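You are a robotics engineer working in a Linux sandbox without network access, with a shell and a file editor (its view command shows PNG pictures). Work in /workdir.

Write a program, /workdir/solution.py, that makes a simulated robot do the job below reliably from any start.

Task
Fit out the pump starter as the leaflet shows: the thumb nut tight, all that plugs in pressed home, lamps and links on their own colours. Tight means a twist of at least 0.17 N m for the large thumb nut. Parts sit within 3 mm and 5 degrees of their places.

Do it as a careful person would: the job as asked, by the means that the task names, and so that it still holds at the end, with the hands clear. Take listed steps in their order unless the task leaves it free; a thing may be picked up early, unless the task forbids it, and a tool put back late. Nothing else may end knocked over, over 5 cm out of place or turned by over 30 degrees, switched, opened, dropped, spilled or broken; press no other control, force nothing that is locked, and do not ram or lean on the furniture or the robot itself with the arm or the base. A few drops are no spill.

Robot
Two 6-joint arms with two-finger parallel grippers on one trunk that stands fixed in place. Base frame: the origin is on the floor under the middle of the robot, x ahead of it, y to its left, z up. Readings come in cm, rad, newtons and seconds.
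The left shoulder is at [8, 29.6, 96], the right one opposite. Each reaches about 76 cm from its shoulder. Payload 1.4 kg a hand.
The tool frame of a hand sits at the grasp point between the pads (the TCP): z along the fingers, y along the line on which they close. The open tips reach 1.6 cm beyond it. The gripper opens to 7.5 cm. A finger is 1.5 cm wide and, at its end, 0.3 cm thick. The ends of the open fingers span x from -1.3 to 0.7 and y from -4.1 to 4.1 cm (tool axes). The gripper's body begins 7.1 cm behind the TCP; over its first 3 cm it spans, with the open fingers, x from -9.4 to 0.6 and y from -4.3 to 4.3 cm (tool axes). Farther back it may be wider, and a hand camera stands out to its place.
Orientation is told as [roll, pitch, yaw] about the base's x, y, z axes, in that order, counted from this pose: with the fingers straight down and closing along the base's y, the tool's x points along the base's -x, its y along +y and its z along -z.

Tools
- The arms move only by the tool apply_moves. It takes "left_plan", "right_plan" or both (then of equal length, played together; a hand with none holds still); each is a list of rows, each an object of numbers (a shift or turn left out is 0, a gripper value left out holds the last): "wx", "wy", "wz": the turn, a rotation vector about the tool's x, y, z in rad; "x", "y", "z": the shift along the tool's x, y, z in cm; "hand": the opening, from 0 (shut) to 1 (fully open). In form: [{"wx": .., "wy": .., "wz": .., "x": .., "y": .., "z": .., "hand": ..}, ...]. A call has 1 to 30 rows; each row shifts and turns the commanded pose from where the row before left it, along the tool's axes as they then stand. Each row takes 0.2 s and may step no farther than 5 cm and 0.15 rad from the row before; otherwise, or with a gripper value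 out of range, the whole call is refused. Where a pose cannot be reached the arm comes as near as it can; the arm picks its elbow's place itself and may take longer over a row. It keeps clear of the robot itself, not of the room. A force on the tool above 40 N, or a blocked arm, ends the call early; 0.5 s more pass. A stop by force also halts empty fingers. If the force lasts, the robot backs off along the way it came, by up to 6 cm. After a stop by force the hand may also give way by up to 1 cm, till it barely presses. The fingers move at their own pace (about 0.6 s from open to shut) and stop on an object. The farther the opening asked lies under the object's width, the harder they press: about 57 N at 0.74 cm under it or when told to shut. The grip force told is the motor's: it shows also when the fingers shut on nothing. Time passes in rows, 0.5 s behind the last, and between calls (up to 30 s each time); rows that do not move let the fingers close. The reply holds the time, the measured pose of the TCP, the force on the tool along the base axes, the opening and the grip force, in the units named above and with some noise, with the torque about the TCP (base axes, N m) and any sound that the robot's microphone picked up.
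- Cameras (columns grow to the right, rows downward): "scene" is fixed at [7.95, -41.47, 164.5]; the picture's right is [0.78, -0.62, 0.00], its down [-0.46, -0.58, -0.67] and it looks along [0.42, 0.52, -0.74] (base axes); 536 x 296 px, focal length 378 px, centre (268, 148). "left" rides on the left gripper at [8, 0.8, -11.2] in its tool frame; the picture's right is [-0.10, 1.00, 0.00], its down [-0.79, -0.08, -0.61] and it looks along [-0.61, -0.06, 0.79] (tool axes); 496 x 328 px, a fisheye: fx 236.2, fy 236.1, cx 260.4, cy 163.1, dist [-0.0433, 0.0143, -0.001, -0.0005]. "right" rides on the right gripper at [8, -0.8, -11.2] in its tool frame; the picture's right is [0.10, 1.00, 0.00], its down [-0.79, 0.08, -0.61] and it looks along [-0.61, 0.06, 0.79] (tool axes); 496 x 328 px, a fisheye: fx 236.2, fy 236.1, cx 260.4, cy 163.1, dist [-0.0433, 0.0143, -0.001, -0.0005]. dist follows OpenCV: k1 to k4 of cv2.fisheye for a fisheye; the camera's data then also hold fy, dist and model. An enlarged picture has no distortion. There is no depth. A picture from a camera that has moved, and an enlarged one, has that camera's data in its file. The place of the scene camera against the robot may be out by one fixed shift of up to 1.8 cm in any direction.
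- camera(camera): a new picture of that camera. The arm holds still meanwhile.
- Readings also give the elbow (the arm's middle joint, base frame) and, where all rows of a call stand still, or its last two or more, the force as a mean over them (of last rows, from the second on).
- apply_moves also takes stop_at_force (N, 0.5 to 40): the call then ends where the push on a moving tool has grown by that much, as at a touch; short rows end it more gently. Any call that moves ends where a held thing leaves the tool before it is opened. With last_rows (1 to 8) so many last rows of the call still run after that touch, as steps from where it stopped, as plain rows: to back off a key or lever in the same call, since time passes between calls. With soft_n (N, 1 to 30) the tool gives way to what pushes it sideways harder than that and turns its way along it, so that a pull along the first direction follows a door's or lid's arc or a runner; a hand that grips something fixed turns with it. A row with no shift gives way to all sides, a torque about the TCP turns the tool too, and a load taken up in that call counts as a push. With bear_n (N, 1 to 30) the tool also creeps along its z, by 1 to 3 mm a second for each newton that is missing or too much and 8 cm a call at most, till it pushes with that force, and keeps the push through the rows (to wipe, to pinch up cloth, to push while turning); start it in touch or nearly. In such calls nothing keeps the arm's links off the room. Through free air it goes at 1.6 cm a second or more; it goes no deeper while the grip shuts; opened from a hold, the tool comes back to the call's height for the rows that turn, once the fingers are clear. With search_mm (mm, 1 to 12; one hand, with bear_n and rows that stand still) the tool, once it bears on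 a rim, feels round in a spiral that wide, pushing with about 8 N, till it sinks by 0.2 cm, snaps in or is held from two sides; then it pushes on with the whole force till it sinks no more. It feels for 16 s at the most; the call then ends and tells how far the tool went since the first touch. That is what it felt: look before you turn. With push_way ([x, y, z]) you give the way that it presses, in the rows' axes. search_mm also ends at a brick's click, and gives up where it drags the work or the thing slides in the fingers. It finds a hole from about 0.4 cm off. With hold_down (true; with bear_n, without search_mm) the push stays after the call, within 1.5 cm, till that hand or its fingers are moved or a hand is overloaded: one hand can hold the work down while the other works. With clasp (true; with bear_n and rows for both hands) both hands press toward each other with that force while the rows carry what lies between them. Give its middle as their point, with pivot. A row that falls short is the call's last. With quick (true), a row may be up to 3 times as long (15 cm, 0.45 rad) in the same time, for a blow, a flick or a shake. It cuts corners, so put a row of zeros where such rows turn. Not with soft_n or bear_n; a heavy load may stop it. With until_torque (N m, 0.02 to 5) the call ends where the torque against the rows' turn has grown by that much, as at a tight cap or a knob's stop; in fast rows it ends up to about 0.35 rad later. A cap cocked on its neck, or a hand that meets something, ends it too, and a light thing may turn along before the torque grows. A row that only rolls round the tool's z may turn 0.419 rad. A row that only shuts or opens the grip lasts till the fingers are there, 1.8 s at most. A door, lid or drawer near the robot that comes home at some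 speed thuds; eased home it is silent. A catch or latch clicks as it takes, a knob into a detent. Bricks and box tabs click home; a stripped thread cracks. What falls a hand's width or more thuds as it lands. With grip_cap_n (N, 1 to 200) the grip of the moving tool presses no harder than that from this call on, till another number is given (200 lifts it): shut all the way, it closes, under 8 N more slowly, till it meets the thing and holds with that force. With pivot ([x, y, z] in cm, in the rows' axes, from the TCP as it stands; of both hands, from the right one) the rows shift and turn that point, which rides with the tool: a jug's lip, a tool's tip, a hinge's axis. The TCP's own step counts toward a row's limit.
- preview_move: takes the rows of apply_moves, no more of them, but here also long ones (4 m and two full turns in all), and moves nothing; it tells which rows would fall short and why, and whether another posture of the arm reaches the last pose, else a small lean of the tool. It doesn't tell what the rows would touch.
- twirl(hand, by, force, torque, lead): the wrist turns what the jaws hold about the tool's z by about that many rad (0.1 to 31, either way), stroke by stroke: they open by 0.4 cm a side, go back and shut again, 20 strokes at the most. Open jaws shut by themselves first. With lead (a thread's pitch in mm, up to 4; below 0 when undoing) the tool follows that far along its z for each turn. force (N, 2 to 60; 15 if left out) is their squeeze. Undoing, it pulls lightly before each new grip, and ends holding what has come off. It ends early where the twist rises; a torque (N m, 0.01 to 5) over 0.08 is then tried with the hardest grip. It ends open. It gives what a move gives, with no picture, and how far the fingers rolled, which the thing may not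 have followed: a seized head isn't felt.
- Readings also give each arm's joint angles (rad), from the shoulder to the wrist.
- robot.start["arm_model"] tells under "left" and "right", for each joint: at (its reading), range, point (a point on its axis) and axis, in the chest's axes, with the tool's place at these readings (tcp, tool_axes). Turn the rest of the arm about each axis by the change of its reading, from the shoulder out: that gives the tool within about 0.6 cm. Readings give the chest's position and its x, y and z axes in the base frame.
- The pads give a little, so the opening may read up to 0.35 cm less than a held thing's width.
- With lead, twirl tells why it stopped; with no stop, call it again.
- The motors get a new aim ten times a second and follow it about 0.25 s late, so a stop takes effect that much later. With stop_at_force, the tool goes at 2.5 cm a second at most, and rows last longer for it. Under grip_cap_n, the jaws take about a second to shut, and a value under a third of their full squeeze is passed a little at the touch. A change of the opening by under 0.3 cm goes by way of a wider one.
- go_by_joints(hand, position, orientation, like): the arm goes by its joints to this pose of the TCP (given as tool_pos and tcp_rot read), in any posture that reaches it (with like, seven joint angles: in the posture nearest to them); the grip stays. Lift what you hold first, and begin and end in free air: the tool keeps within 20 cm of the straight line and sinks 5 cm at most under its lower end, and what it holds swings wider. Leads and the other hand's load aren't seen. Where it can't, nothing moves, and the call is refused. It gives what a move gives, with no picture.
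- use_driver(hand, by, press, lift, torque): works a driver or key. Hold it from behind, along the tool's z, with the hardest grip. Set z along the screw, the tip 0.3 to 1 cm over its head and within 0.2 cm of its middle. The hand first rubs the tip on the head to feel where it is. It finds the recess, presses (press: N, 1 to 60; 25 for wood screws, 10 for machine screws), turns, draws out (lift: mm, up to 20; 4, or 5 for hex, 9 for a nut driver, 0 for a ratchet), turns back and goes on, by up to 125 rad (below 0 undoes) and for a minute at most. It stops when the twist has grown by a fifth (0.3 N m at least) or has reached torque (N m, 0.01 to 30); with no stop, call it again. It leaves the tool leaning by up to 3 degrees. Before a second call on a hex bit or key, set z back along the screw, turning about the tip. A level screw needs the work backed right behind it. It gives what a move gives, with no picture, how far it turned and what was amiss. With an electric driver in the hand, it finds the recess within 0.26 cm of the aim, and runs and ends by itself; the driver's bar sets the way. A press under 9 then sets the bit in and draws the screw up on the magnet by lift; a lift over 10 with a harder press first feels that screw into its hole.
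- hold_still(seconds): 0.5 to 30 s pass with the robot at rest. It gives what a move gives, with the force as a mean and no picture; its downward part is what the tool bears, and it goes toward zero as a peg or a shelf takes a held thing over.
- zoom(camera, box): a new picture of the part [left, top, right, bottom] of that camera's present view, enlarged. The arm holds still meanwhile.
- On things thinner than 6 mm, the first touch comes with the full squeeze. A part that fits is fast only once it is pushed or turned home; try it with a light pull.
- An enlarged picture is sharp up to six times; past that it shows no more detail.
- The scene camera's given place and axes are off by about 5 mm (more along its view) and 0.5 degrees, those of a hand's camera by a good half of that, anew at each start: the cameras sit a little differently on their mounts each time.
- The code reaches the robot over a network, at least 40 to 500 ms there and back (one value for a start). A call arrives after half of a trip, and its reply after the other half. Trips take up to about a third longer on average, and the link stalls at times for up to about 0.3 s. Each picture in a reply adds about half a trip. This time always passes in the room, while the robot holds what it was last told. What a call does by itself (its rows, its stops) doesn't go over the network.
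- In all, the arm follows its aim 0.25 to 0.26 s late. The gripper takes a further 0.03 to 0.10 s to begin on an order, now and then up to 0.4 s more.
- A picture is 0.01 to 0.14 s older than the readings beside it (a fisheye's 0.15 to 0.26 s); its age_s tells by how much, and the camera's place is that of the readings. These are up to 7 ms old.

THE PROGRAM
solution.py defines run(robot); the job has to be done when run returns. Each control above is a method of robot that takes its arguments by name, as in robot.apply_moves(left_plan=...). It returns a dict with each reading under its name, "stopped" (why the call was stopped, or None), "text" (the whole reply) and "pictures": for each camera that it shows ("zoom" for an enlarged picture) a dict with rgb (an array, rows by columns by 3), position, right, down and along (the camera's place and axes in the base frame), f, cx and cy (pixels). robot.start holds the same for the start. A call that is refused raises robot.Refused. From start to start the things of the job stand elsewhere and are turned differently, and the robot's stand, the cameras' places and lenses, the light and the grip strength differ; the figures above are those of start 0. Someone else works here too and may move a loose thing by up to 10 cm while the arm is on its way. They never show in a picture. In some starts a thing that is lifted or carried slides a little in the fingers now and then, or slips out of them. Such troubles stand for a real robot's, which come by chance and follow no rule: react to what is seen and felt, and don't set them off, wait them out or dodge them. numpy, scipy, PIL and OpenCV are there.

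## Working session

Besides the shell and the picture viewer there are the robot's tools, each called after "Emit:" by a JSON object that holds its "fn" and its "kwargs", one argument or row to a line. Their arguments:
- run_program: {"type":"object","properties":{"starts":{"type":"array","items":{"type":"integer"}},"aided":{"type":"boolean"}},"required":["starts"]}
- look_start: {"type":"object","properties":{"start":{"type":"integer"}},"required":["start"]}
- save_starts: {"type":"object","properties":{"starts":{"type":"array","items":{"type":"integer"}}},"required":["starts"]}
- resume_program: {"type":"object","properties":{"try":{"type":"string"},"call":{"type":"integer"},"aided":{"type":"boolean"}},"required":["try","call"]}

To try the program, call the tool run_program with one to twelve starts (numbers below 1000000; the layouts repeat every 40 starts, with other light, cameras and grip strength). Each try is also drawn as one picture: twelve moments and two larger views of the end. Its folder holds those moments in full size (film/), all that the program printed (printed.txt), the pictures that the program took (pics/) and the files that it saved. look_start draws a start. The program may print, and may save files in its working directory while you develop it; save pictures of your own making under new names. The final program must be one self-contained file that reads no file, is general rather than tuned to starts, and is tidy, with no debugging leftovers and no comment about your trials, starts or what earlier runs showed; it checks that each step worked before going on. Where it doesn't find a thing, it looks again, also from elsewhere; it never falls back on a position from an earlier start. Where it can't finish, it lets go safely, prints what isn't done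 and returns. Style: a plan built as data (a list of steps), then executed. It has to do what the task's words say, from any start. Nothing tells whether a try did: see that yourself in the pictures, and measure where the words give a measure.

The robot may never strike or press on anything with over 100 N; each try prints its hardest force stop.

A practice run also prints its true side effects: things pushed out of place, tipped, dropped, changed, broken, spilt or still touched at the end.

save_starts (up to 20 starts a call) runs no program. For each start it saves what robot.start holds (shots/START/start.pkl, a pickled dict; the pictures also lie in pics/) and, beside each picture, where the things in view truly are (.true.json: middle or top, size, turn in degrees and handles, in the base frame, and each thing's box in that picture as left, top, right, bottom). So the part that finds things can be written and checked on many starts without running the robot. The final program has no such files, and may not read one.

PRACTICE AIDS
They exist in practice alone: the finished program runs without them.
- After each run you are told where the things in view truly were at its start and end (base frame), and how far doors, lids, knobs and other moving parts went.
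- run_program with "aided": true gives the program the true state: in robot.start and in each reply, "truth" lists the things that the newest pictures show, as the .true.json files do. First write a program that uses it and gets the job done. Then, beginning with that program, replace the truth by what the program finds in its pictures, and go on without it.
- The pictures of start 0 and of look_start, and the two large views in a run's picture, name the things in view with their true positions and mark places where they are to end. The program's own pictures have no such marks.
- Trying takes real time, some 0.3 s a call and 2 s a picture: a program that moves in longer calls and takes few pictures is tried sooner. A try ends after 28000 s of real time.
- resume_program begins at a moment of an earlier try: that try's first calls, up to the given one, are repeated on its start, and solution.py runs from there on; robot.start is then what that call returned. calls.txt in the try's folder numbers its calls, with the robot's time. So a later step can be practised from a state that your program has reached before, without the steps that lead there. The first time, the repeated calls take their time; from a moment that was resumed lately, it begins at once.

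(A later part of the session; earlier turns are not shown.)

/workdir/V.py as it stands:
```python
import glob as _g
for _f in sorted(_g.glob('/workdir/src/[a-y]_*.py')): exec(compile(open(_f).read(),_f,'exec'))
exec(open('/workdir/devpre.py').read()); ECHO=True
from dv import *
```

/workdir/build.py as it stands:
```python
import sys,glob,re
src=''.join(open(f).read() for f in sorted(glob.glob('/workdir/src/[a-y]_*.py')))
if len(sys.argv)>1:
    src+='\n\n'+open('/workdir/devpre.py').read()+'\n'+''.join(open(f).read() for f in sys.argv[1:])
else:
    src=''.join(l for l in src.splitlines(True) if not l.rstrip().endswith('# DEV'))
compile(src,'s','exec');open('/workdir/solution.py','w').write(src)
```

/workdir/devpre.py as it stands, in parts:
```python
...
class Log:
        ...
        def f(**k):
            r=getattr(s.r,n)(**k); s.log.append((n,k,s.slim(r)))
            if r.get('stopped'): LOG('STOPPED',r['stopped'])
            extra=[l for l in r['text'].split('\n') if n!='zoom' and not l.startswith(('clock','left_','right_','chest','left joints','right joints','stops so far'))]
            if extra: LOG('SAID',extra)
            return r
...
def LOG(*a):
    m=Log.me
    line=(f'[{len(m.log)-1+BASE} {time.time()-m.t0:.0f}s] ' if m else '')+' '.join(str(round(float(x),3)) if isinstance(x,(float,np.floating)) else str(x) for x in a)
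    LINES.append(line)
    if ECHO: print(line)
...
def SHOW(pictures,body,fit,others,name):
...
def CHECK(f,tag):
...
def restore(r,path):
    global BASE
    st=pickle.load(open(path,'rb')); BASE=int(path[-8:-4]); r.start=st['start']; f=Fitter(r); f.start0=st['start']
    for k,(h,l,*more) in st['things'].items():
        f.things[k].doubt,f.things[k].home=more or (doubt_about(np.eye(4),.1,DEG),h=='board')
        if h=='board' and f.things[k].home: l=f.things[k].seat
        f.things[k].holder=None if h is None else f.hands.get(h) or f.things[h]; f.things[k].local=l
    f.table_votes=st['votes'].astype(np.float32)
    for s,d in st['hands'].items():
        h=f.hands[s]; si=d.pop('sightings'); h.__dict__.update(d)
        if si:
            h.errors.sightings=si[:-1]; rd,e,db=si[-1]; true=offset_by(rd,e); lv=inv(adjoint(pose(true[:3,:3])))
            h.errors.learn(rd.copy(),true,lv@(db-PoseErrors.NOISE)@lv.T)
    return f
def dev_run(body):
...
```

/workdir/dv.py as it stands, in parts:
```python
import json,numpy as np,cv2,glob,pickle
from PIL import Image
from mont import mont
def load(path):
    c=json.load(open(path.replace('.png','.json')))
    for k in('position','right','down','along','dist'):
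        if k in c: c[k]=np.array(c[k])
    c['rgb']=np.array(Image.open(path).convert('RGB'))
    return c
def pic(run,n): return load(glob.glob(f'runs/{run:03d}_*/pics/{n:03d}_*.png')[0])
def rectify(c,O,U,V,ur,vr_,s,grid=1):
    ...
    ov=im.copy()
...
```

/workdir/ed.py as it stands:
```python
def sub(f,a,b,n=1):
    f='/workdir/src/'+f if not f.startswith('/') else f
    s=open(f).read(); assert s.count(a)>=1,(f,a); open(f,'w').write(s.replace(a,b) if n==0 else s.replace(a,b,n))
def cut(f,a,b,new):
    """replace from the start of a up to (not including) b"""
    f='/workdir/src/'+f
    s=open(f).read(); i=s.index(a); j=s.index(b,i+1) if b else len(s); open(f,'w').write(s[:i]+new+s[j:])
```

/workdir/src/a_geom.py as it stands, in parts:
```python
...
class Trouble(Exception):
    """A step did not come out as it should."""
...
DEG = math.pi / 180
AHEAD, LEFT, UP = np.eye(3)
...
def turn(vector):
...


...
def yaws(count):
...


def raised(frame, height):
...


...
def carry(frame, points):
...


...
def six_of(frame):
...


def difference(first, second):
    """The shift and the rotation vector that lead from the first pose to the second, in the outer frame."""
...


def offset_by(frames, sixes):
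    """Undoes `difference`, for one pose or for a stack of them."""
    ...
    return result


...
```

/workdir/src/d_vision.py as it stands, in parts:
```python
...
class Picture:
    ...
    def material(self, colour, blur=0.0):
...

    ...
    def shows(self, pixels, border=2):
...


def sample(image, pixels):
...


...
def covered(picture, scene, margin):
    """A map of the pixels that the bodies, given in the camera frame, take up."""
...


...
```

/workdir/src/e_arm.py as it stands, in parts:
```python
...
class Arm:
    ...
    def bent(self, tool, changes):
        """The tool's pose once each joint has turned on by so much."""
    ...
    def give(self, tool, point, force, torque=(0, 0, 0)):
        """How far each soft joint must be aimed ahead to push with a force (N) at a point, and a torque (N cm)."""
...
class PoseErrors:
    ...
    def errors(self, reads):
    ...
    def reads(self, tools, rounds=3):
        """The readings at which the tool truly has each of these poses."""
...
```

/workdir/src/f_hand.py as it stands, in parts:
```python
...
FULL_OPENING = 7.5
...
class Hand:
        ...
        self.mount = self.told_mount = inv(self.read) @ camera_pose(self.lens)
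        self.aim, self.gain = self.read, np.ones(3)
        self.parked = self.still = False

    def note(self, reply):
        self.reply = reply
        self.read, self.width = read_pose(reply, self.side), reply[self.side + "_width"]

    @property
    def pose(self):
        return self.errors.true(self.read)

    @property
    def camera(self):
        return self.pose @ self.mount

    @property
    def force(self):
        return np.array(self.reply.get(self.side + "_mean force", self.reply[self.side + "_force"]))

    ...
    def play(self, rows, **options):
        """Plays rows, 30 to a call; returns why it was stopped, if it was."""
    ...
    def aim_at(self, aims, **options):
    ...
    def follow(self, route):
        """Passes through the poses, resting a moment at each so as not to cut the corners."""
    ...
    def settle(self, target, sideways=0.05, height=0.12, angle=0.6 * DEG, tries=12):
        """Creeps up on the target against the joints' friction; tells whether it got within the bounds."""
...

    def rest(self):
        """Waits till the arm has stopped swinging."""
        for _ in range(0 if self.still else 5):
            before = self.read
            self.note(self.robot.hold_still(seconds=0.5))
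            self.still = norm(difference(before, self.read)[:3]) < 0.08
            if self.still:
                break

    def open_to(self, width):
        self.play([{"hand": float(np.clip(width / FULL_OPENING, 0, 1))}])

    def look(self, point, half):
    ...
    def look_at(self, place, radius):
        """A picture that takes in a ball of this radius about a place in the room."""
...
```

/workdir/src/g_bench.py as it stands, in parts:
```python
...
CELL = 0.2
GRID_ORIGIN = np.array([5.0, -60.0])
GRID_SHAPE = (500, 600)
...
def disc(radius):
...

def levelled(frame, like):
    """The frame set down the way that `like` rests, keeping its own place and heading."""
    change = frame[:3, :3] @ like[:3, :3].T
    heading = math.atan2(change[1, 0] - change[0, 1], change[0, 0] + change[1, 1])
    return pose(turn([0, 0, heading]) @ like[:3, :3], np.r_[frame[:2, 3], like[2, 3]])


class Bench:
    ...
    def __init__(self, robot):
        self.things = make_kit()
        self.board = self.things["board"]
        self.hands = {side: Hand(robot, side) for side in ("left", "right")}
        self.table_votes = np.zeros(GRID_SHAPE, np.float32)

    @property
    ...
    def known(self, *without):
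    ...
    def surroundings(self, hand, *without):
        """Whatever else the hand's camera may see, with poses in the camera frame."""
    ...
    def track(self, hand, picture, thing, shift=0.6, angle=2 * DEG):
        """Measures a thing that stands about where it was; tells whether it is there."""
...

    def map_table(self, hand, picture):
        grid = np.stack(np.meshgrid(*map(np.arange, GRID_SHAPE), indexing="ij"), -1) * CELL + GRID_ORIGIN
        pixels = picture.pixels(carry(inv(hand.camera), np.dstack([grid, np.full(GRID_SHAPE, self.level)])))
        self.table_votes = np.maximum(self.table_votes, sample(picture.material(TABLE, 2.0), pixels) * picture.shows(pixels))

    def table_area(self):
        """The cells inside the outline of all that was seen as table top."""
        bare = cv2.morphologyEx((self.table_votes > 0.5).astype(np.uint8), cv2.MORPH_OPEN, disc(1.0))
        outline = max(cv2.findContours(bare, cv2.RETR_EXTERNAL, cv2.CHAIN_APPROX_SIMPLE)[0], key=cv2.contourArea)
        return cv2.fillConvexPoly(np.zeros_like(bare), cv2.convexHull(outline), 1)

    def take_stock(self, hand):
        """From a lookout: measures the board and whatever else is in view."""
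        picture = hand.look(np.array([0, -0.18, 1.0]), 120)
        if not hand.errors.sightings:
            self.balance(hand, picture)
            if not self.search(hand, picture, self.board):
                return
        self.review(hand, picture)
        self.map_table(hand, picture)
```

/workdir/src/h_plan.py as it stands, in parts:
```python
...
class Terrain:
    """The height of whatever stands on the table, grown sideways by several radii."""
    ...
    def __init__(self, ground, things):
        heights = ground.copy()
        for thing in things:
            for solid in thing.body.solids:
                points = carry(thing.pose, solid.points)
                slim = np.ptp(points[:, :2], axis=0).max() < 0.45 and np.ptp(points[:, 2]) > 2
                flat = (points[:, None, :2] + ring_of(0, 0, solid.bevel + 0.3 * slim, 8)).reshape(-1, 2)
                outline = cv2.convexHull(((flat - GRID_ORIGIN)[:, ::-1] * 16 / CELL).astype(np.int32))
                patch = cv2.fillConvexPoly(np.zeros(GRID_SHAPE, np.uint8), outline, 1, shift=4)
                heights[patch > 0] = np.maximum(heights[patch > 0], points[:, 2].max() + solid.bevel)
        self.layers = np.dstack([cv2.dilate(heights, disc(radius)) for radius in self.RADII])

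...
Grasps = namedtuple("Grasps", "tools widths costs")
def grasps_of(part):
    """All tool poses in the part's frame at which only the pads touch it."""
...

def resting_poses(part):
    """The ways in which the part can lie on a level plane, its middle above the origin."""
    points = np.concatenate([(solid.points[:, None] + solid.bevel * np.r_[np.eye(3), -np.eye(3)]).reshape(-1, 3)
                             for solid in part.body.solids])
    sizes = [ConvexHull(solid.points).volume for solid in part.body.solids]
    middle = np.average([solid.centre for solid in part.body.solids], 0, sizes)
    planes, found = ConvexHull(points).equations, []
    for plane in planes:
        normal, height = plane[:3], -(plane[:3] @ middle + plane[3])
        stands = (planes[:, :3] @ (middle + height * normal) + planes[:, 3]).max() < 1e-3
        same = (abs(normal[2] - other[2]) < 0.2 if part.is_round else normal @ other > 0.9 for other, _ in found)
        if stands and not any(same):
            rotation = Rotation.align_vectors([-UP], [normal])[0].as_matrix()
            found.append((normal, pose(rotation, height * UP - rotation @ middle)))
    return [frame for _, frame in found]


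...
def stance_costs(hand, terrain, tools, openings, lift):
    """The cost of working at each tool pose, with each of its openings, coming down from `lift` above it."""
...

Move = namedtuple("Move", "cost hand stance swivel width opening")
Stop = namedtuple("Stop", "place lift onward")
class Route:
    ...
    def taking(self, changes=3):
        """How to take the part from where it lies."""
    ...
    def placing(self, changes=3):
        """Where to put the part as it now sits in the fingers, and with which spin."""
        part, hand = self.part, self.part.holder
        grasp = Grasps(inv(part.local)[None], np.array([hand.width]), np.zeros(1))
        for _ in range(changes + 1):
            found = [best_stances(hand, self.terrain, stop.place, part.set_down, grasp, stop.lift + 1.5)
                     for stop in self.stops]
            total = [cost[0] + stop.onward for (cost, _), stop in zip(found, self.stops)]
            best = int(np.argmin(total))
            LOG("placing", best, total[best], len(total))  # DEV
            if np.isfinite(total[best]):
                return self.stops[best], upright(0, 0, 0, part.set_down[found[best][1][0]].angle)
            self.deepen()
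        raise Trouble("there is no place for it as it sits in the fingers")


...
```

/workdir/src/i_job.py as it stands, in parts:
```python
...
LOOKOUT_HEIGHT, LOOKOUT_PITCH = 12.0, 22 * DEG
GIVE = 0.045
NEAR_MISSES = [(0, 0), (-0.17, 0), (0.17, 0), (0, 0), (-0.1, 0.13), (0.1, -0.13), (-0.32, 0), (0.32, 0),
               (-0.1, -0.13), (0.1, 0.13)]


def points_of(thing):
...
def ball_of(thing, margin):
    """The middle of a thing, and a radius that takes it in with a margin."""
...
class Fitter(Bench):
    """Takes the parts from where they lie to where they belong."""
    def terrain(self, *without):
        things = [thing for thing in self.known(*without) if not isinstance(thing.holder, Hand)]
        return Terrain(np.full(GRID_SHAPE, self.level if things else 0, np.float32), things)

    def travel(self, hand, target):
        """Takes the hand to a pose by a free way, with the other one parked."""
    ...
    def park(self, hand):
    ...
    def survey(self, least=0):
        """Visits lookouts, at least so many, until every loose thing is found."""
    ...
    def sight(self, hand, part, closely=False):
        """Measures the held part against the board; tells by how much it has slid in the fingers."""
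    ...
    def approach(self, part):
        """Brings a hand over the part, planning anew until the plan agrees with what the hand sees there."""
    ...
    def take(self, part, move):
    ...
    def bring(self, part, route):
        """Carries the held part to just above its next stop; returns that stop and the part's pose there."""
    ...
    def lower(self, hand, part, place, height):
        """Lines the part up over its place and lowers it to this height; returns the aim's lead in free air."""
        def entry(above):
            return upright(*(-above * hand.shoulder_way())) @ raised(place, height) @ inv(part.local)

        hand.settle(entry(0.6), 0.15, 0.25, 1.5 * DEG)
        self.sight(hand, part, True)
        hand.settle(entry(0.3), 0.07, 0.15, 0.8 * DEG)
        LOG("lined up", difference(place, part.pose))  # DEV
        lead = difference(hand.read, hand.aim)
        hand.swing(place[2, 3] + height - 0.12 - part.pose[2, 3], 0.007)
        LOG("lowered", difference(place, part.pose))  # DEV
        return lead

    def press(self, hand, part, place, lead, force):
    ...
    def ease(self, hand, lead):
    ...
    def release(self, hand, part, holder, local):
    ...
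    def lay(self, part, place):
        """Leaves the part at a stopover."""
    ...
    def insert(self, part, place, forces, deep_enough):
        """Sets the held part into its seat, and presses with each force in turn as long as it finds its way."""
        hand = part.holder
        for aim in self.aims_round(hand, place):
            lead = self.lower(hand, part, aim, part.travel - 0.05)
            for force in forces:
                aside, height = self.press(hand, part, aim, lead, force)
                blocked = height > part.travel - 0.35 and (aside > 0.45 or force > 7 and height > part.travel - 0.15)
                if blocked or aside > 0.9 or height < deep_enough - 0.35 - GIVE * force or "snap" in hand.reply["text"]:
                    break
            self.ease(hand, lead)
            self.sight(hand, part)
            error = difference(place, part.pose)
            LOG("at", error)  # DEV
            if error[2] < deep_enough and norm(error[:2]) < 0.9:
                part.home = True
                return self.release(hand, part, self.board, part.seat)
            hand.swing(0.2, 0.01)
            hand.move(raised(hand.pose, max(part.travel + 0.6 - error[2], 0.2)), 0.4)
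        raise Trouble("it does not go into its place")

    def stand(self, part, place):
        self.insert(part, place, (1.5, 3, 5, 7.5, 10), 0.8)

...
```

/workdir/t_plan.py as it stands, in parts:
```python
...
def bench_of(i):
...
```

```bash
cd /workdir; cat t_plan.py | head -40; cat > e1.py <<'EOF'
from ed import *
# ---- ground map
sub('g_bench.py','''        self.table_votes = np.zeros(GRID_SHAPE, np.float32)
''','''        self.table_votes = np.full(GRID_SHAPE, -1, np.float32)
        self.ground = np.zeros(GRID_SHAPE, np.float32)
''')
cut('g_bench.py','    def map_table(self','    def take_stock','''    def map_table(self, hand, picture):
        """Notes which cells show as table top or as known things, and which as something else."""
        grid = np.stack(np.meshgrid(*map(np.arange, GRID_SHAPE), indexing="ij"), -1) * CELL + GRID_ORIGIN
        pixels = picture.pixels(carry(inv(hand.camera), np.dstack([grid, np.full(GRID_SHAPE, self.level)])))
        things = [(thing.body, inv(hand.camera) @ thing.pose) for thing in self.known()]
        votes = sample(np.maximum(picture.material(TABLE, 2.0), covered(picture, things, 0.2)), pixels)
        self.table_votes = np.maximum(self.table_votes, np.where(picture.shows(pixels), votes, -1))
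        self.ground = self.level + self.strange_heights()

    def table_area(self):
        """The cells inside the outline of all that was seen as table top."""
        bare = opened(self.table_votes > 0.5, 1.0)
        outline = max(cv2.findContours(bare, cv2.RETR_EXTERNAL, cv2.CHAIN_APPROX_SIMPLE)[0], key=cv2.contourArea)
        return cv2.fillConvexPoly(np.zeros_like(bare), cv2.convexHull(outline), 1)

    def strange_heights(self):
        """How high unknown things may stand: as heaps on the table, as walls past its far and side edges."""
        strange, table = (self.table_votes >= 0) & (self.table_votes < 0.5), self.table_area()
        heaps = 2 * CELL * cv2.distanceTransform(opened(strange & (table > 0), 2.0), cv2.DIST_L2, 3)
        open_side = np.maximum.accumulate(cv2.dilate(table, disc(1.0))[::-1])[::-1]
        return np.maximum(np.minimum(heaps, 20), 80 * opened(strange & (open_side == 0), 1.5))

''')
sub('g_bench.py','''def levelled(frame''','''def opened(cells, radius):
    """The cells without their specks and slivers."""
    return cv2.morphologyEx(cells.astype(np.uint8), cv2.MORPH_OPEN, disc(radius))


def levelled(frame''')
sub('i_job.py','''Terrain(np.full(GRID_SHAPE, self.level if things else 0, np.float32), things)''','''Terrain(self.ground, things)''')
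sub('h_plan.py','heights = ground.copy()','heights = np.array(ground, np.float32)')
sub('/workdir/devpre.py',"f.table_votes=st['votes'].astype(np.float32)","f.table_votes=st['votes'].astype(np.float32); f.ground=f.level+f.strange_heights()")
# ---- hand
sub('f_hand.py','''    def open_to(self, width):
        self.play([{"hand": float(np.clip(width / FULL_OPENING, 0, 1))}])
''','''    def open_to(self, width, squeeze=200):
        self.play([{"hand": float(np.clip(width / FULL_OPENING, 0, 1))}], grip_cap_n=squeeze)
''')
sub('f_hand.py','''    @property
    def force(self):
        return np.array(self.reply.get(self.side + "_mean force", self.reply[self.side + "_force"]))
''','''    @property  # DEV
    def force(self):  # DEV
        return np.array(self.reply.get(self.side + "_mean force", self.reply[self.side + "_force"]))  # DEV
''')
sub('f_hand.py','''    def rest(self):''','''    def wring(self, tools, lead, force):
        """Leads the tool through these poses, bearing down; returns the torque about the vertical at the end."""
        bases = offset_by(self.errors.reads(np.array(tools)), np.tile(lead, (len(tools), 1)))
        self.aim_at([self.arm.bent(base, self.arm.give(base, base[:3, 3], -force * UP)) for base in bases])
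        return self.reply[self.side + "_torque"][2]

    def rest(self):''')
# ---- stroke planner
sub('h_plan.py','''Move = namedtuple(''','''Stroke = namedtuple("Stroke", "cost hand grasp places")


def best_stroke(hand, terrain, seat, grasps):
    """The easiest way to turn a round part clockwise in its seat, by a quarter turn if there is room for that."""
    places = seat @ np.array(yaws(36))
    tools = (places[:, None] @ grasps.tools).reshape(-1, 4, 4)
    costs = stance_costs(hand, terrain, tools, [np.tile(grasps.widths + 1.8, 36)], 1.5).reshape(36, -1) + grasps.costs
    strokes = []
    for length in (10, 7, 4):
        total = np.mean([np.roll(costs, k, 0) for k in range(length)], 0) + 10 - length
        first, best = np.unravel_index(total.argmin(), total.shape)
        strokes.append(Stroke(total.min(), hand, grasps.tools[best], places[first - np.arange(length)]))
    return min(strokes, key=lambda stroke: stroke.cost)


Move = namedtuple(''')
sub('h_plan.py','''        grasp = Grasps(inv(part.local)[None], np.array([hand.width]), np.zeros(1))
''','''        grasp = present_grasp(part)
''')
sub('h_plan.py','''def resting_poses(part)''','''def present_grasp(part):
    return Grasps(inv(part.local)[None], np.array([part.holder.width]), np.zeros(1))


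def resting_poses(part)''')
# ---- job
sub('i_job.py','''"""Sets the held part into its seat, and presses with each force in turn as long as it finds its way."""''',
 '''"""Sets the held part into its seat, pressing ever harder while it finds its way; returns the aim's lead."""''')
sub('i_job.py','''                part.home = True
                return self.release(hand, part, self.board, part.seat)
''','''                return lead
''')
cut('i_job.py','    def stand(self',None,'''    def deliver(self, part):
        """Takes the part, by way of stopovers if need be, to just above its seat; returns its pose in the seat."""
        for _ in range(5):
            if isinstance(part.holder, Hand):
                route = self.route(part)
            else:
                route, move = self.approach(part)
                self.take(part, move)
                CHECK(self, "held")  # DEV
            stop, place = self.bring(part, route)
            if stop is route.stops[0]:
                return place
            self.lay(part, place)
            CHECK(self, "laid")  # DEV
        raise Trouble("no grasp leads to its place")

    def confirm(self, hand, part):
        """Tells whether the part shows in its seat, and takes note of where it is if not."""
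        picture = hand.look_at(*ball_of(part, 4.0))
        self.track(hand, picture, self.board)
        seat = self.board.pose @ part.seat
        fit = self.fit(hand, picture, part, seat, [0.15, 0.15, 0.4], 3 * DEG)
        error = difference(seat, hand.camera @ fit.pose)
        LOG("confirm", part.name, round(fit.quality, 2), fit.count, error)  # DEV
        SHOW([picture], part.body, fit, self.surroundings(hand, part), "confirm")  # DEV
        return fit.quality > 0.4 and norm(error[:3]) < 0.25

    def leave(self, part):
        """Lets go of the part in its seat, and checks that it stays there."""
        hand = part.holder
        self.release(hand, part, self.board, part.seat)
        self.confirm(hand, part)
        part.home = True

    def stand(self, part):
        self.insert(part, self.deliver(part), (1.5, 3, 5, 7.5, 10), 0.8)
        self.leave(part)

    def plug(self, part):
        self.insert(part, self.deliver(part), (2, 4, 8, 12, 16, 20, 25, 30), 0.3)
        self.leave(part)

    def start_thread(self, nut):
        """Sets the nut on its stud and gives it its first turn."""
        self.deliver(nut)
        hand, seat = nut.holder, self.board.pose @ nut.seat
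        stroke = best_stroke(hand, self.terrain(nut), seat, present_grasp(nut))
        LOG("first stroke", stroke.cost, len(stroke.places))  # DEV
        self.travel(hand, raised(stroke.places[0], nut.travel + 1.5) @ inv(nut.local))
        self.sight(hand, nut)
        lead = self.insert(nut, stroke.places[0], (1.5, 3, 5), nut.travel - 0.17)
        height = difference(seat, nut.pose)[2]
        hand.wring([raised(place, height) @ inv(nut.local) for place in stroke.places], lead, 4)
        self.ease(hand, lead)
        self.release(hand, nut, self.board, raised(nut.seat, height))
        nut.home = True

    def gauge(self, hand, nut):
        """Measures how high the nut stands on its stud."""
        picture = hand.look_at(*ball_of(nut, 5.5))
        self.track(hand, picture, self.board)
        fit = self.fit(hand, picture, nut, nut.pose, [0.03, 0.03, 0.15], 0.3 * DEG)
        height = difference(self.board.pose @ nut.seat, hand.camera @ fit.pose)[2]
        LOG("gauge", fit.quality, fit.count, height)  # DEV
        SHOW([picture], nut.body, fit, self.surroundings(hand, nut), "gauge")  # DEV
        if fit.quality < 0.4:
            raise Trouble("it does not show on its stud")
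        nut.local = raised(nut.seat, height)
        return height

    def screw(self, nut):
        """Runs the nut down its thread stroke by stroke, till the twist shows that it is tight."""
        if not nut.home:
            self.start_thread(nut)
            CHECK(self, "threaded")  # DEV
        seat, terrain = self.board.pose @ nut.seat, self.terrain(nut)
        _, hand, grasp, places = min((best_stroke(hand, terrain, seat, grasps_of(nut)) for hand in self.hands.values()),
                                     key=lambda stroke: stroke.cost)
        LOG("strokes", hand.side, len(places), six_of(grasp))  # DEV

        def tools(rise=0.0):
            return raised(places, nut.local[2, 3] - nut.seat[2, 3] + rise) @ grasp

        hand.open_to(NUT_OPENING)
        self.travel(hand, tools(2.0)[0])
        heights, twists = [], []
        for count in range(MOST_STROKES):
            if count % 3 == 0:
                hand.settle(tools()[0], 0.25, 0.3, 2 * DEG)
                heights.append(self.gauge(hand, nut))
            hand.settle(tools()[0], 0.15, 0.2, 2 * DEG)
            lead = difference(hand.read, hand.aim)
            hand.open_to(0, 200 if count > 5 else LIGHT_GRIP)
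            if abs(hand.width - nut.pinches[0].width) > 0.4:
                raise Trouble("the fingers did not close on it")
            twists += [hand.wring(third, lead, 0) for third in np.split(tools()[1:], 3)]
            LOG("stroke", count, hand.width, hand.reply[hand.side + "_grip_force"], twists[-3:])  # DEV
            hand.open_to(NUT_OPENING)
            if min(twists[-2:]) - min(np.median(twists), FREE_TWIST) > SAFE_TWIST:
                self.ease(hand, lead)
                hand.move(raised(hand.pose, 3.0), 0.6)
                if self.gauge(hand, nut) > 0.2:
                    raise Trouble("it sticks on its thread")
                return
            hand.follow([tools(0.7)[-1], tools(0.8)[len(places) // 2], tools(0.6)[0]])
        raise Trouble("it does not get tight")

    def recover(self, part):
        """After a mishap: opens and lifts whichever hand is at work, unless it still holds the part."""
        for hand in self.hands.values():
            if part.holder is hand and hand.width < 0.45:
                part.holder = part.local = None
            if not hand.parked:
                if part.holder is not hand:
                    hand.open_to(hand.width + 1.5)
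                hand.move(raised(hand.pose, 4.0), 0.6)

    def carry_out(self, step):
        """Does one step of the plan, with a few fresh starts if need be."""
        part = self.things[step.part]
        for left in reversed(range(ATTEMPTS)):
            try:
                return step.action(self, part)
            except Trouble as trouble:
                print(f"{part.name}: {trouble}")
                LOG("TROUBLE", part.name, trouble)  # DEV
                CHECK(self, "trouble")  # DEV
                self.recover(part)
                if not left:
                    raise


''')
sub('i_job.py','''GIVE = 0.045
''','''GIVE = 0.045
ATTEMPTS = 4
NUT_OPENING, LIGHT_GRIP, MOST_STROKES = 4.2, 20, 45
FREE_TWIST, SAFE_TWIST = 0.1, 0.25
''')
open('/workdir/src/j_run.py','w').write('''# ---------------------------------------------------------------- the plan

Step = namedtuple("Step", "action part")
PLAN = [
    Step(Fitter.stand, "run capacitor"),
    Step(Fitter.stand, "start capacitor"),
    Step(Fitter.stand, "strap"),
    Step(Fitter.screw, "thumb nut"),
    Step(Fitter.plug, "first fuse carrier"),
    Step(Fitter.plug, "second fuse carrier"),
    Step(Fitter.plug, "second relay"),
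    Step(Fitter.plug, "first relay"),
    Step(Fitter.plug, "green lamp"),
    Step(Fitter.plug, "yellow lamp"),
    Step(Fitter.plug, "red lamp"),
    Step(Fitter.plug, "blue link"),
    Step(Fitter.plug, "yellow link"),
    Step(Fitter.plug, "red link"),
]


def run(robot):
    fitter, to_do = Fitter(robot), list(PLAN)
    try:
        fitter.survey(4)
        while to_do:
            fitter.carry_out(to_do[0])
            to_do.pop(0)
            CHECK(fitter, "done")  # DEV
    except (Trouble, robot.Refused) as trouble:
        print(f"Giving up ({trouble}). Not done: " + ", ".join(step.part for step in to_do))
    for hand in fitter.hands.values():
        fitter.park(hand)
''')
open('/workdir/x0.py','w').write('run=dev_run(run)\n')
EOF
python e1.py; python build.py x0.py
```

```text
from V import *
import time,sys,json
src=open('models.py').read(); exec(src[src.index('def truth_of'):src.index('def run_views')])
class Fake: pass
def bench_of(i):
    r=Fake();r.start=pickle.load(open(f'shots/{i}/start.pkl','rb'));b=Bench(r);T=truth_of(i)
    b.board.local=upright(60.47,8.01,74)
    for n,k in zip(('fuse block','lamp block','strap rest','start capacitor','run capacitor','thumb nut'),['fuseblock','lampblock','rest','start','run','nut']): b.things[n].local=T.get(k,upright(60,-12,74))
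    return b
def desc(T):
    z=T[:3,2];return f'({T[0,3]:.0f},{T[1,3]:.0f}) tilt {np.degrees(np.arccos(-z[2])):.0f} az {np.degrees(np.arctan2(z[1],z[0])):.0f} yax {np.degrees(np.arctan2(-T[0,1],T[1,1])):.0f}'
if __name__=='__main__':
  print(len(PROBES))
  for i in map(int,sys.argv[1:]):
    b=bench_of(i);ground=np.full(GRID_SHAPE,74,np.float32);print('START',i)
    for p in [t for t in b.things.values() if isinstance(t,Part)]:
        t=time.time();g=grasps_of(p);ter=Terrain(ground,b.known(p));seat=b.board.local@p.seat;out=[]
        for h in b.hands.values():
            c1,t1=best_stances(h,ter,p,p.pose,g,4);c2,t2=best_stances(h,ter,p,seat,g,p.travel+2);c=c1+c2+g.costs;k=c.argmin()
            out.append(f'{h.side[0]} {c1.min():.1f} {c2.min():.1f} '+(f'=> {c[k]:.1f} w{g.widths[k]:.1f} {desc(t1[k])} > {desc(t2[k])}' if np.isfinite(c[k]) else '--'))
        print(f'{p.name[:12]:12s}',len(g.costs),f'{time.time()-t:.1f}s',' | '.join(out))
        p.holder,p.local=b.board,p.seat
```

```bash
cd /workdir; cat > t_plan5.py <<'EOF'
from t_plan import *
import V; V.ECHO=False
def fitter_of(i):
    b=bench_of(i); b.__class__=Fitter; v=b.table_votes
    v[100:500,150:600]=0; v[145:500,150:512]=1; v[337:500,280:430]=0
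    b.ground=74+b.strange_heights(); return b
if __name__=='__main__':
  order=[s.part for s in PLAN]
  if len(sys.argv)>3: order=[order[int(k)] for k in sys.argv[3].split(',')]
  for i in range(int(sys.argv[1]),40,int(sys.argv[2])):
    b=fitter_of(i); out=[]; t=time.time()
    for n in order:
        p=b.things[n]; r=b.route(p); m=r.taking()
        out.append(f'{m.cost:4.1f}{m.hand.side[0]}{"+" if len(r.stops)>1 else " "}'); p.holder,p.local,p.home=b.board,p.seat,True
    print(f'{i:2d}',''.join(out),f'{time.time()-t:.0f}s',flush=True)
EOF
export OMP_NUM_THREADS=1; (python t_plan5.py 0 4 > p0.txt &  python t_plan5.py 1 4 > p1.txt; wait); cat p0.txt p1.txt | sort -n
```

```text
 0  4.3l+ 3.1l 11.4r+ 5.0r+ 2.6l  3.1l  0.5l  0.6l  0.9r  1.1l  1.0l  1.7l  1.4l  1.7l  14s
 1  7.9l+ 1.5l 11.4r+ 3.9r+ 2.6l  3.1l  0.5l  0.6l  0.9r  1.1l  0.8l  2.2l  1.1l  1.2l  14s
 4  3.8l  1.5l 11.0r+ 4.5r+ 2.6l  3.7l  0.5l  0.6l  0.9r  0.8l  0.7l  1.7l  1.1l  0.8l  13s
 5  4.2l+ 1.5l 12.3r+ 3.5r+ 2.6l  3.1l  0.5l  0.6l  0.9r  1.0l  0.8l  2.0l  1.1l  1.1l  13s
 8  3.7l  2.1l 14.0r+ 3.6r+ 2.5l  5.4l+ 3.4l+ 0.6l  0.9r  1.0l  0.8l  1.7l  1.1l  1.1l  15s
 9  4.6l+ 1.5l  9.4r+ 2.4l  2.5l  3.1l  0.5l  0.6l  0.9r  1.2r  0.9l  2.1l  1.1l  1.5l  12s
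12  3.8l  1.5l 11.1r+ 4.4r+ 2.6l  3.1l  0.5l  0.6l  0.9r  1.2r  1.5r  2.5r  1.5l  2.3r+ 11s
13  4.0l  1.5l  9.8r+ 3.2l  2.6l  3.7l  2.1l+ 0.6l  0.9r  1.0l  0.8l  1.8l  1.1l  1.2l  11s
16  4.1l+ 1.5l 13.6r+ 5.9r+ 2.6l  3.1l  0.5l  0.6l  0.9r  1.2r  1.1l  1.7l  1.5l  1.7l  11s
17  3.7l  1.5l 15.7r+ 4.3r+ 2.6l  3.1l  0.5l  0.6l  0.9r  1.2r  1.5r  2.5r  1.9l  2.3r+ 13s
20  3.9l  1.5l 17.0r+ 4.0r+ 2.5l  3.1l  0.5l  0.6l  0.9r  0.9l  0.7l  1.7l  1.1l  0.9l  12s
21  3.8l  1.5l 13.5r+ 4.5r+ 2.5l  3.9l+ 2.4l+ 0.6l  0.9r  0.9l  0.7l  1.6l  1.1l  1.0l  14s
24  3.8l  1.7l 14.9r+ 5.3r+ 2.6l  3.1l  0.5l  0.6l  0.9r  1.2r  1.3l  2.5r  1.3l  2.7l  12s
25  4.1l+ 2.3l 11.5r+ 8.6r+ 2.5l  3.1l  0.5l  0.6l  0.9r  1.2r  1.0l  2.1l  1.2l  1.9l  13s
28  3.8l  2.9l 12.4r+ 4.2r+ 2.6l  3.1l  0.5l  0.6l  0.9r  1.2r  0.9l  2.2l  1.1l  1.6l  15s
29  4.2l+ 2.6l 12.7r+ infl  2.6l  3.1l  0.5l  0.6l  0.9r  1.2r  0.8l  2.2l  1.1l  1.5l  12s
32  4.8l+ 1.5l 12.6r+ 2.9l  2.6l  3.1l  0.5l  0.6l  0.9r  1.2r  1.0l  1.8l  1.4l  2.2l  13s
33  3.8l  2.2l 11.0r+ 5.3r+ 2.6l  3.7l  0.5l  0.6l  0.9r  1.0l  1.0l  1.7l  1.4l  1.4l  12s
36  3.8l  1.8l 13.0r+ 4.0r+ 2.6l  3.7l  0.5l  0.6l  0.9r  0.9l  0.7l  1.7l  1.1l  0.9l  13s
37  3.8l  1.5l  infl  1.9l  2.6l  3.1l  0.5l  0.6l  0.9r  1.2r  1.5r  2.5r  2.0l  2.6r+ 12s
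```

```bash
cd /workdir; export OMP_NUM_THREADS=1; (python t_plan5.py 2 4 > p0.txt &  python t_plan5.py 3 4 > p1.txt; wait); cat p0.txt p1.txt | sort -n; python - <<'EOF'
from t_plan5 import *
for i in (29,25,37):
    b=fitter_of(i); print(i,{k:t.local[:2,3].round(1).tolist() for k,t in b.things.items() if t.holder is None})
EOF
```

```text
 2  3.8l  1.5l 10.3r+ 2.9l  2.5l  3.1l  0.5l  0.6l  0.9r  1.2r  1.5r  2.5r  1.5l  3.8l  12s
 3  3.8l  2.3l 12.8r+ 3.8r+ 2.6l  3.1l  0.5l  0.7l  0.9r  1.2r  1.1l  2.0l  1.2l  2.1l  14s
 6  3.8l  1.8l 10.0r+ 4.9r+ 2.5l  3.1l  0.5l  0.6l  0.9r  1.2l  0.8l  2.0l  1.1l  1.4l  12s
 7  3.8l  1.5l 15.4r+ 6.0r+ 2.6l  3.1l  0.5l  0.6l  0.9r  1.2r  1.5r  2.5r  1.6l  3.6l  11s
10  4.3l+ 1.9l 11.5r+ 2.9l  2.5l  3.1l  0.5l  0.6l  0.9r  1.2r  1.1l  1.8l  1.4l  2.1l  11s
11  3.8l  2.8l 13.2r+ 3.9l  2.6l  5.1l+ 3.4l+ 0.6l  0.9r  1.2r  1.2l  2.3l  1.2l  2.3l  11s
14  4.3l+ 1.5l 14.2r+ 5.5r+ 2.6l  3.1l  0.5l  0.6l  0.9r  1.2r  1.5r  2.5r  2.0l  3.4l  13s
15  4.3l+ 1.5l 12.5r+ 2.2l  2.6l  3.1l  0.5l  0.6l  0.9r  1.0l  0.8l  1.8l  1.1l  1.1l  12s
18  4.3l+ 2.0l  9.9r+ 2.6l  2.5l  3.1l  0.5l  0.6l  0.9r  1.2r  1.4l  2.5r  1.2l  2.9l  11s
19  3.7l  1.5l 10.6r+ 2.7l  2.6l  5.4l+ 1.5l  0.6l  0.9r  1.0l  0.8l  1.7l  1.1l  1.2l  10s
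22  3.8l  2.1l 12.8r+ 4.5l+ 2.6l  3.4l  0.5l  0.6l  0.9r  0.8l  0.7l  1.6l  1.1l  0.8l  12s
23  4.1l+ 1.9l 14.6r+ 4.7r+ 2.5l  3.3l+ 3.4l+ 0.6l  0.9r  1.2l  0.9l  1.7l  1.2l  1.9l  13s
26  3.8l  1.5l 10.8r+ 2.1l  2.5l  4.2l+ 0.5l  0.6l  0.9r  0.8l  0.7l  1.6l  1.1l  0.8l  9s
27  3.8l  1.6l 12.4r+ 3.6r+ 2.6l  3.1l  0.5l  0.6l  0.9r  1.0l  0.7l  2.2l  1.1l  1.2l  11s
30  4.1l+ 1.6l 13.7r+ 3.9l  2.5l  4.0l+ 0.5l  0.6l  0.9r  1.2r  0.8l  2.2l  1.1l  1.5l  9s
31  4.2l+ 1.9l 13.6r+ 4.1r+ 2.5l  3.1l  0.5l  0.6l  0.9r  1.2r  1.0l  2.2l  1.1l  2.0l  11s
34  4.1l+ 1.7l 15.8r+ 4.5r+ 2.5l  3.1l  0.5l  0.6l  0.9r  1.0l  0.8l  1.7l  1.1l  1.1l  11s
35  3.8l  1.5l 11.2r+ 3.9r+ 2.6l  3.1l  0.5l  0.6l  0.9r  1.1l  0.8l  1.7l  1.1l  1.4l  13s
38  3.8l  1.5l 12.9r+ 5.1r+ 2.6l  3.1l  0.5l  0.6l  0.9r  1.2r  1.3l  2.5r  1.3l  2.8l  14s
39  4.5l+ 2.1l 13.9r+ 5.7r+ 2.6l  3.1l  0.5l  0.6l  0.9r  1.2r  1.2l  2.3l  1.2l  2.3l  12s
29 {'board': [60.5, 8.0], 'fuse block': [52.1, 29.3], 'lamp block': [45.6, -11.1], 'strap rest': [67.1, -10.9], 'start capacitor': [72.1, 28.7], 'run capacitor': [65.8, 26.7], 'thumb nut': [70.3, -2.5]}
25 {'board': [60.5, 8.0], 'fuse block': [51.3, 31.1], 'lamp block': [45.5, -12.9], 'strap rest': [64.8, -13.0], 'start capacitor': [72.8, 26.4], 'run capacitor': [64.9, 24.5], 'thumb nut': [69.9, -4.4]}
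37 {'board': [60.5, 8.0], 'fuse block': [52.9, 32.7], 'lamp block': [48.6, -17.4], 'strap rest': [78.5, -12.7], 'start capacitor': [65.0, 33.7], 'run capacitor': [66.1, 25.7], 'thumb nut': [46.6, -6.4]}
```

```bash
cd /workdir; python - <<'EOF'
from ed import *
sub('j_run.py','''    Step(Fitter.plug, "second relay"),
    Step(Fitter.plug, "first relay"),
''','''    Step(Fitter.plug, "first relay"),
    Step(Fitter.plug, "second relay"),
''')
EOF
python build.py x0.py; df -h /workdir | tail -1
```

```text
/dev/vda        252G  2.2G   80G   3% /
```

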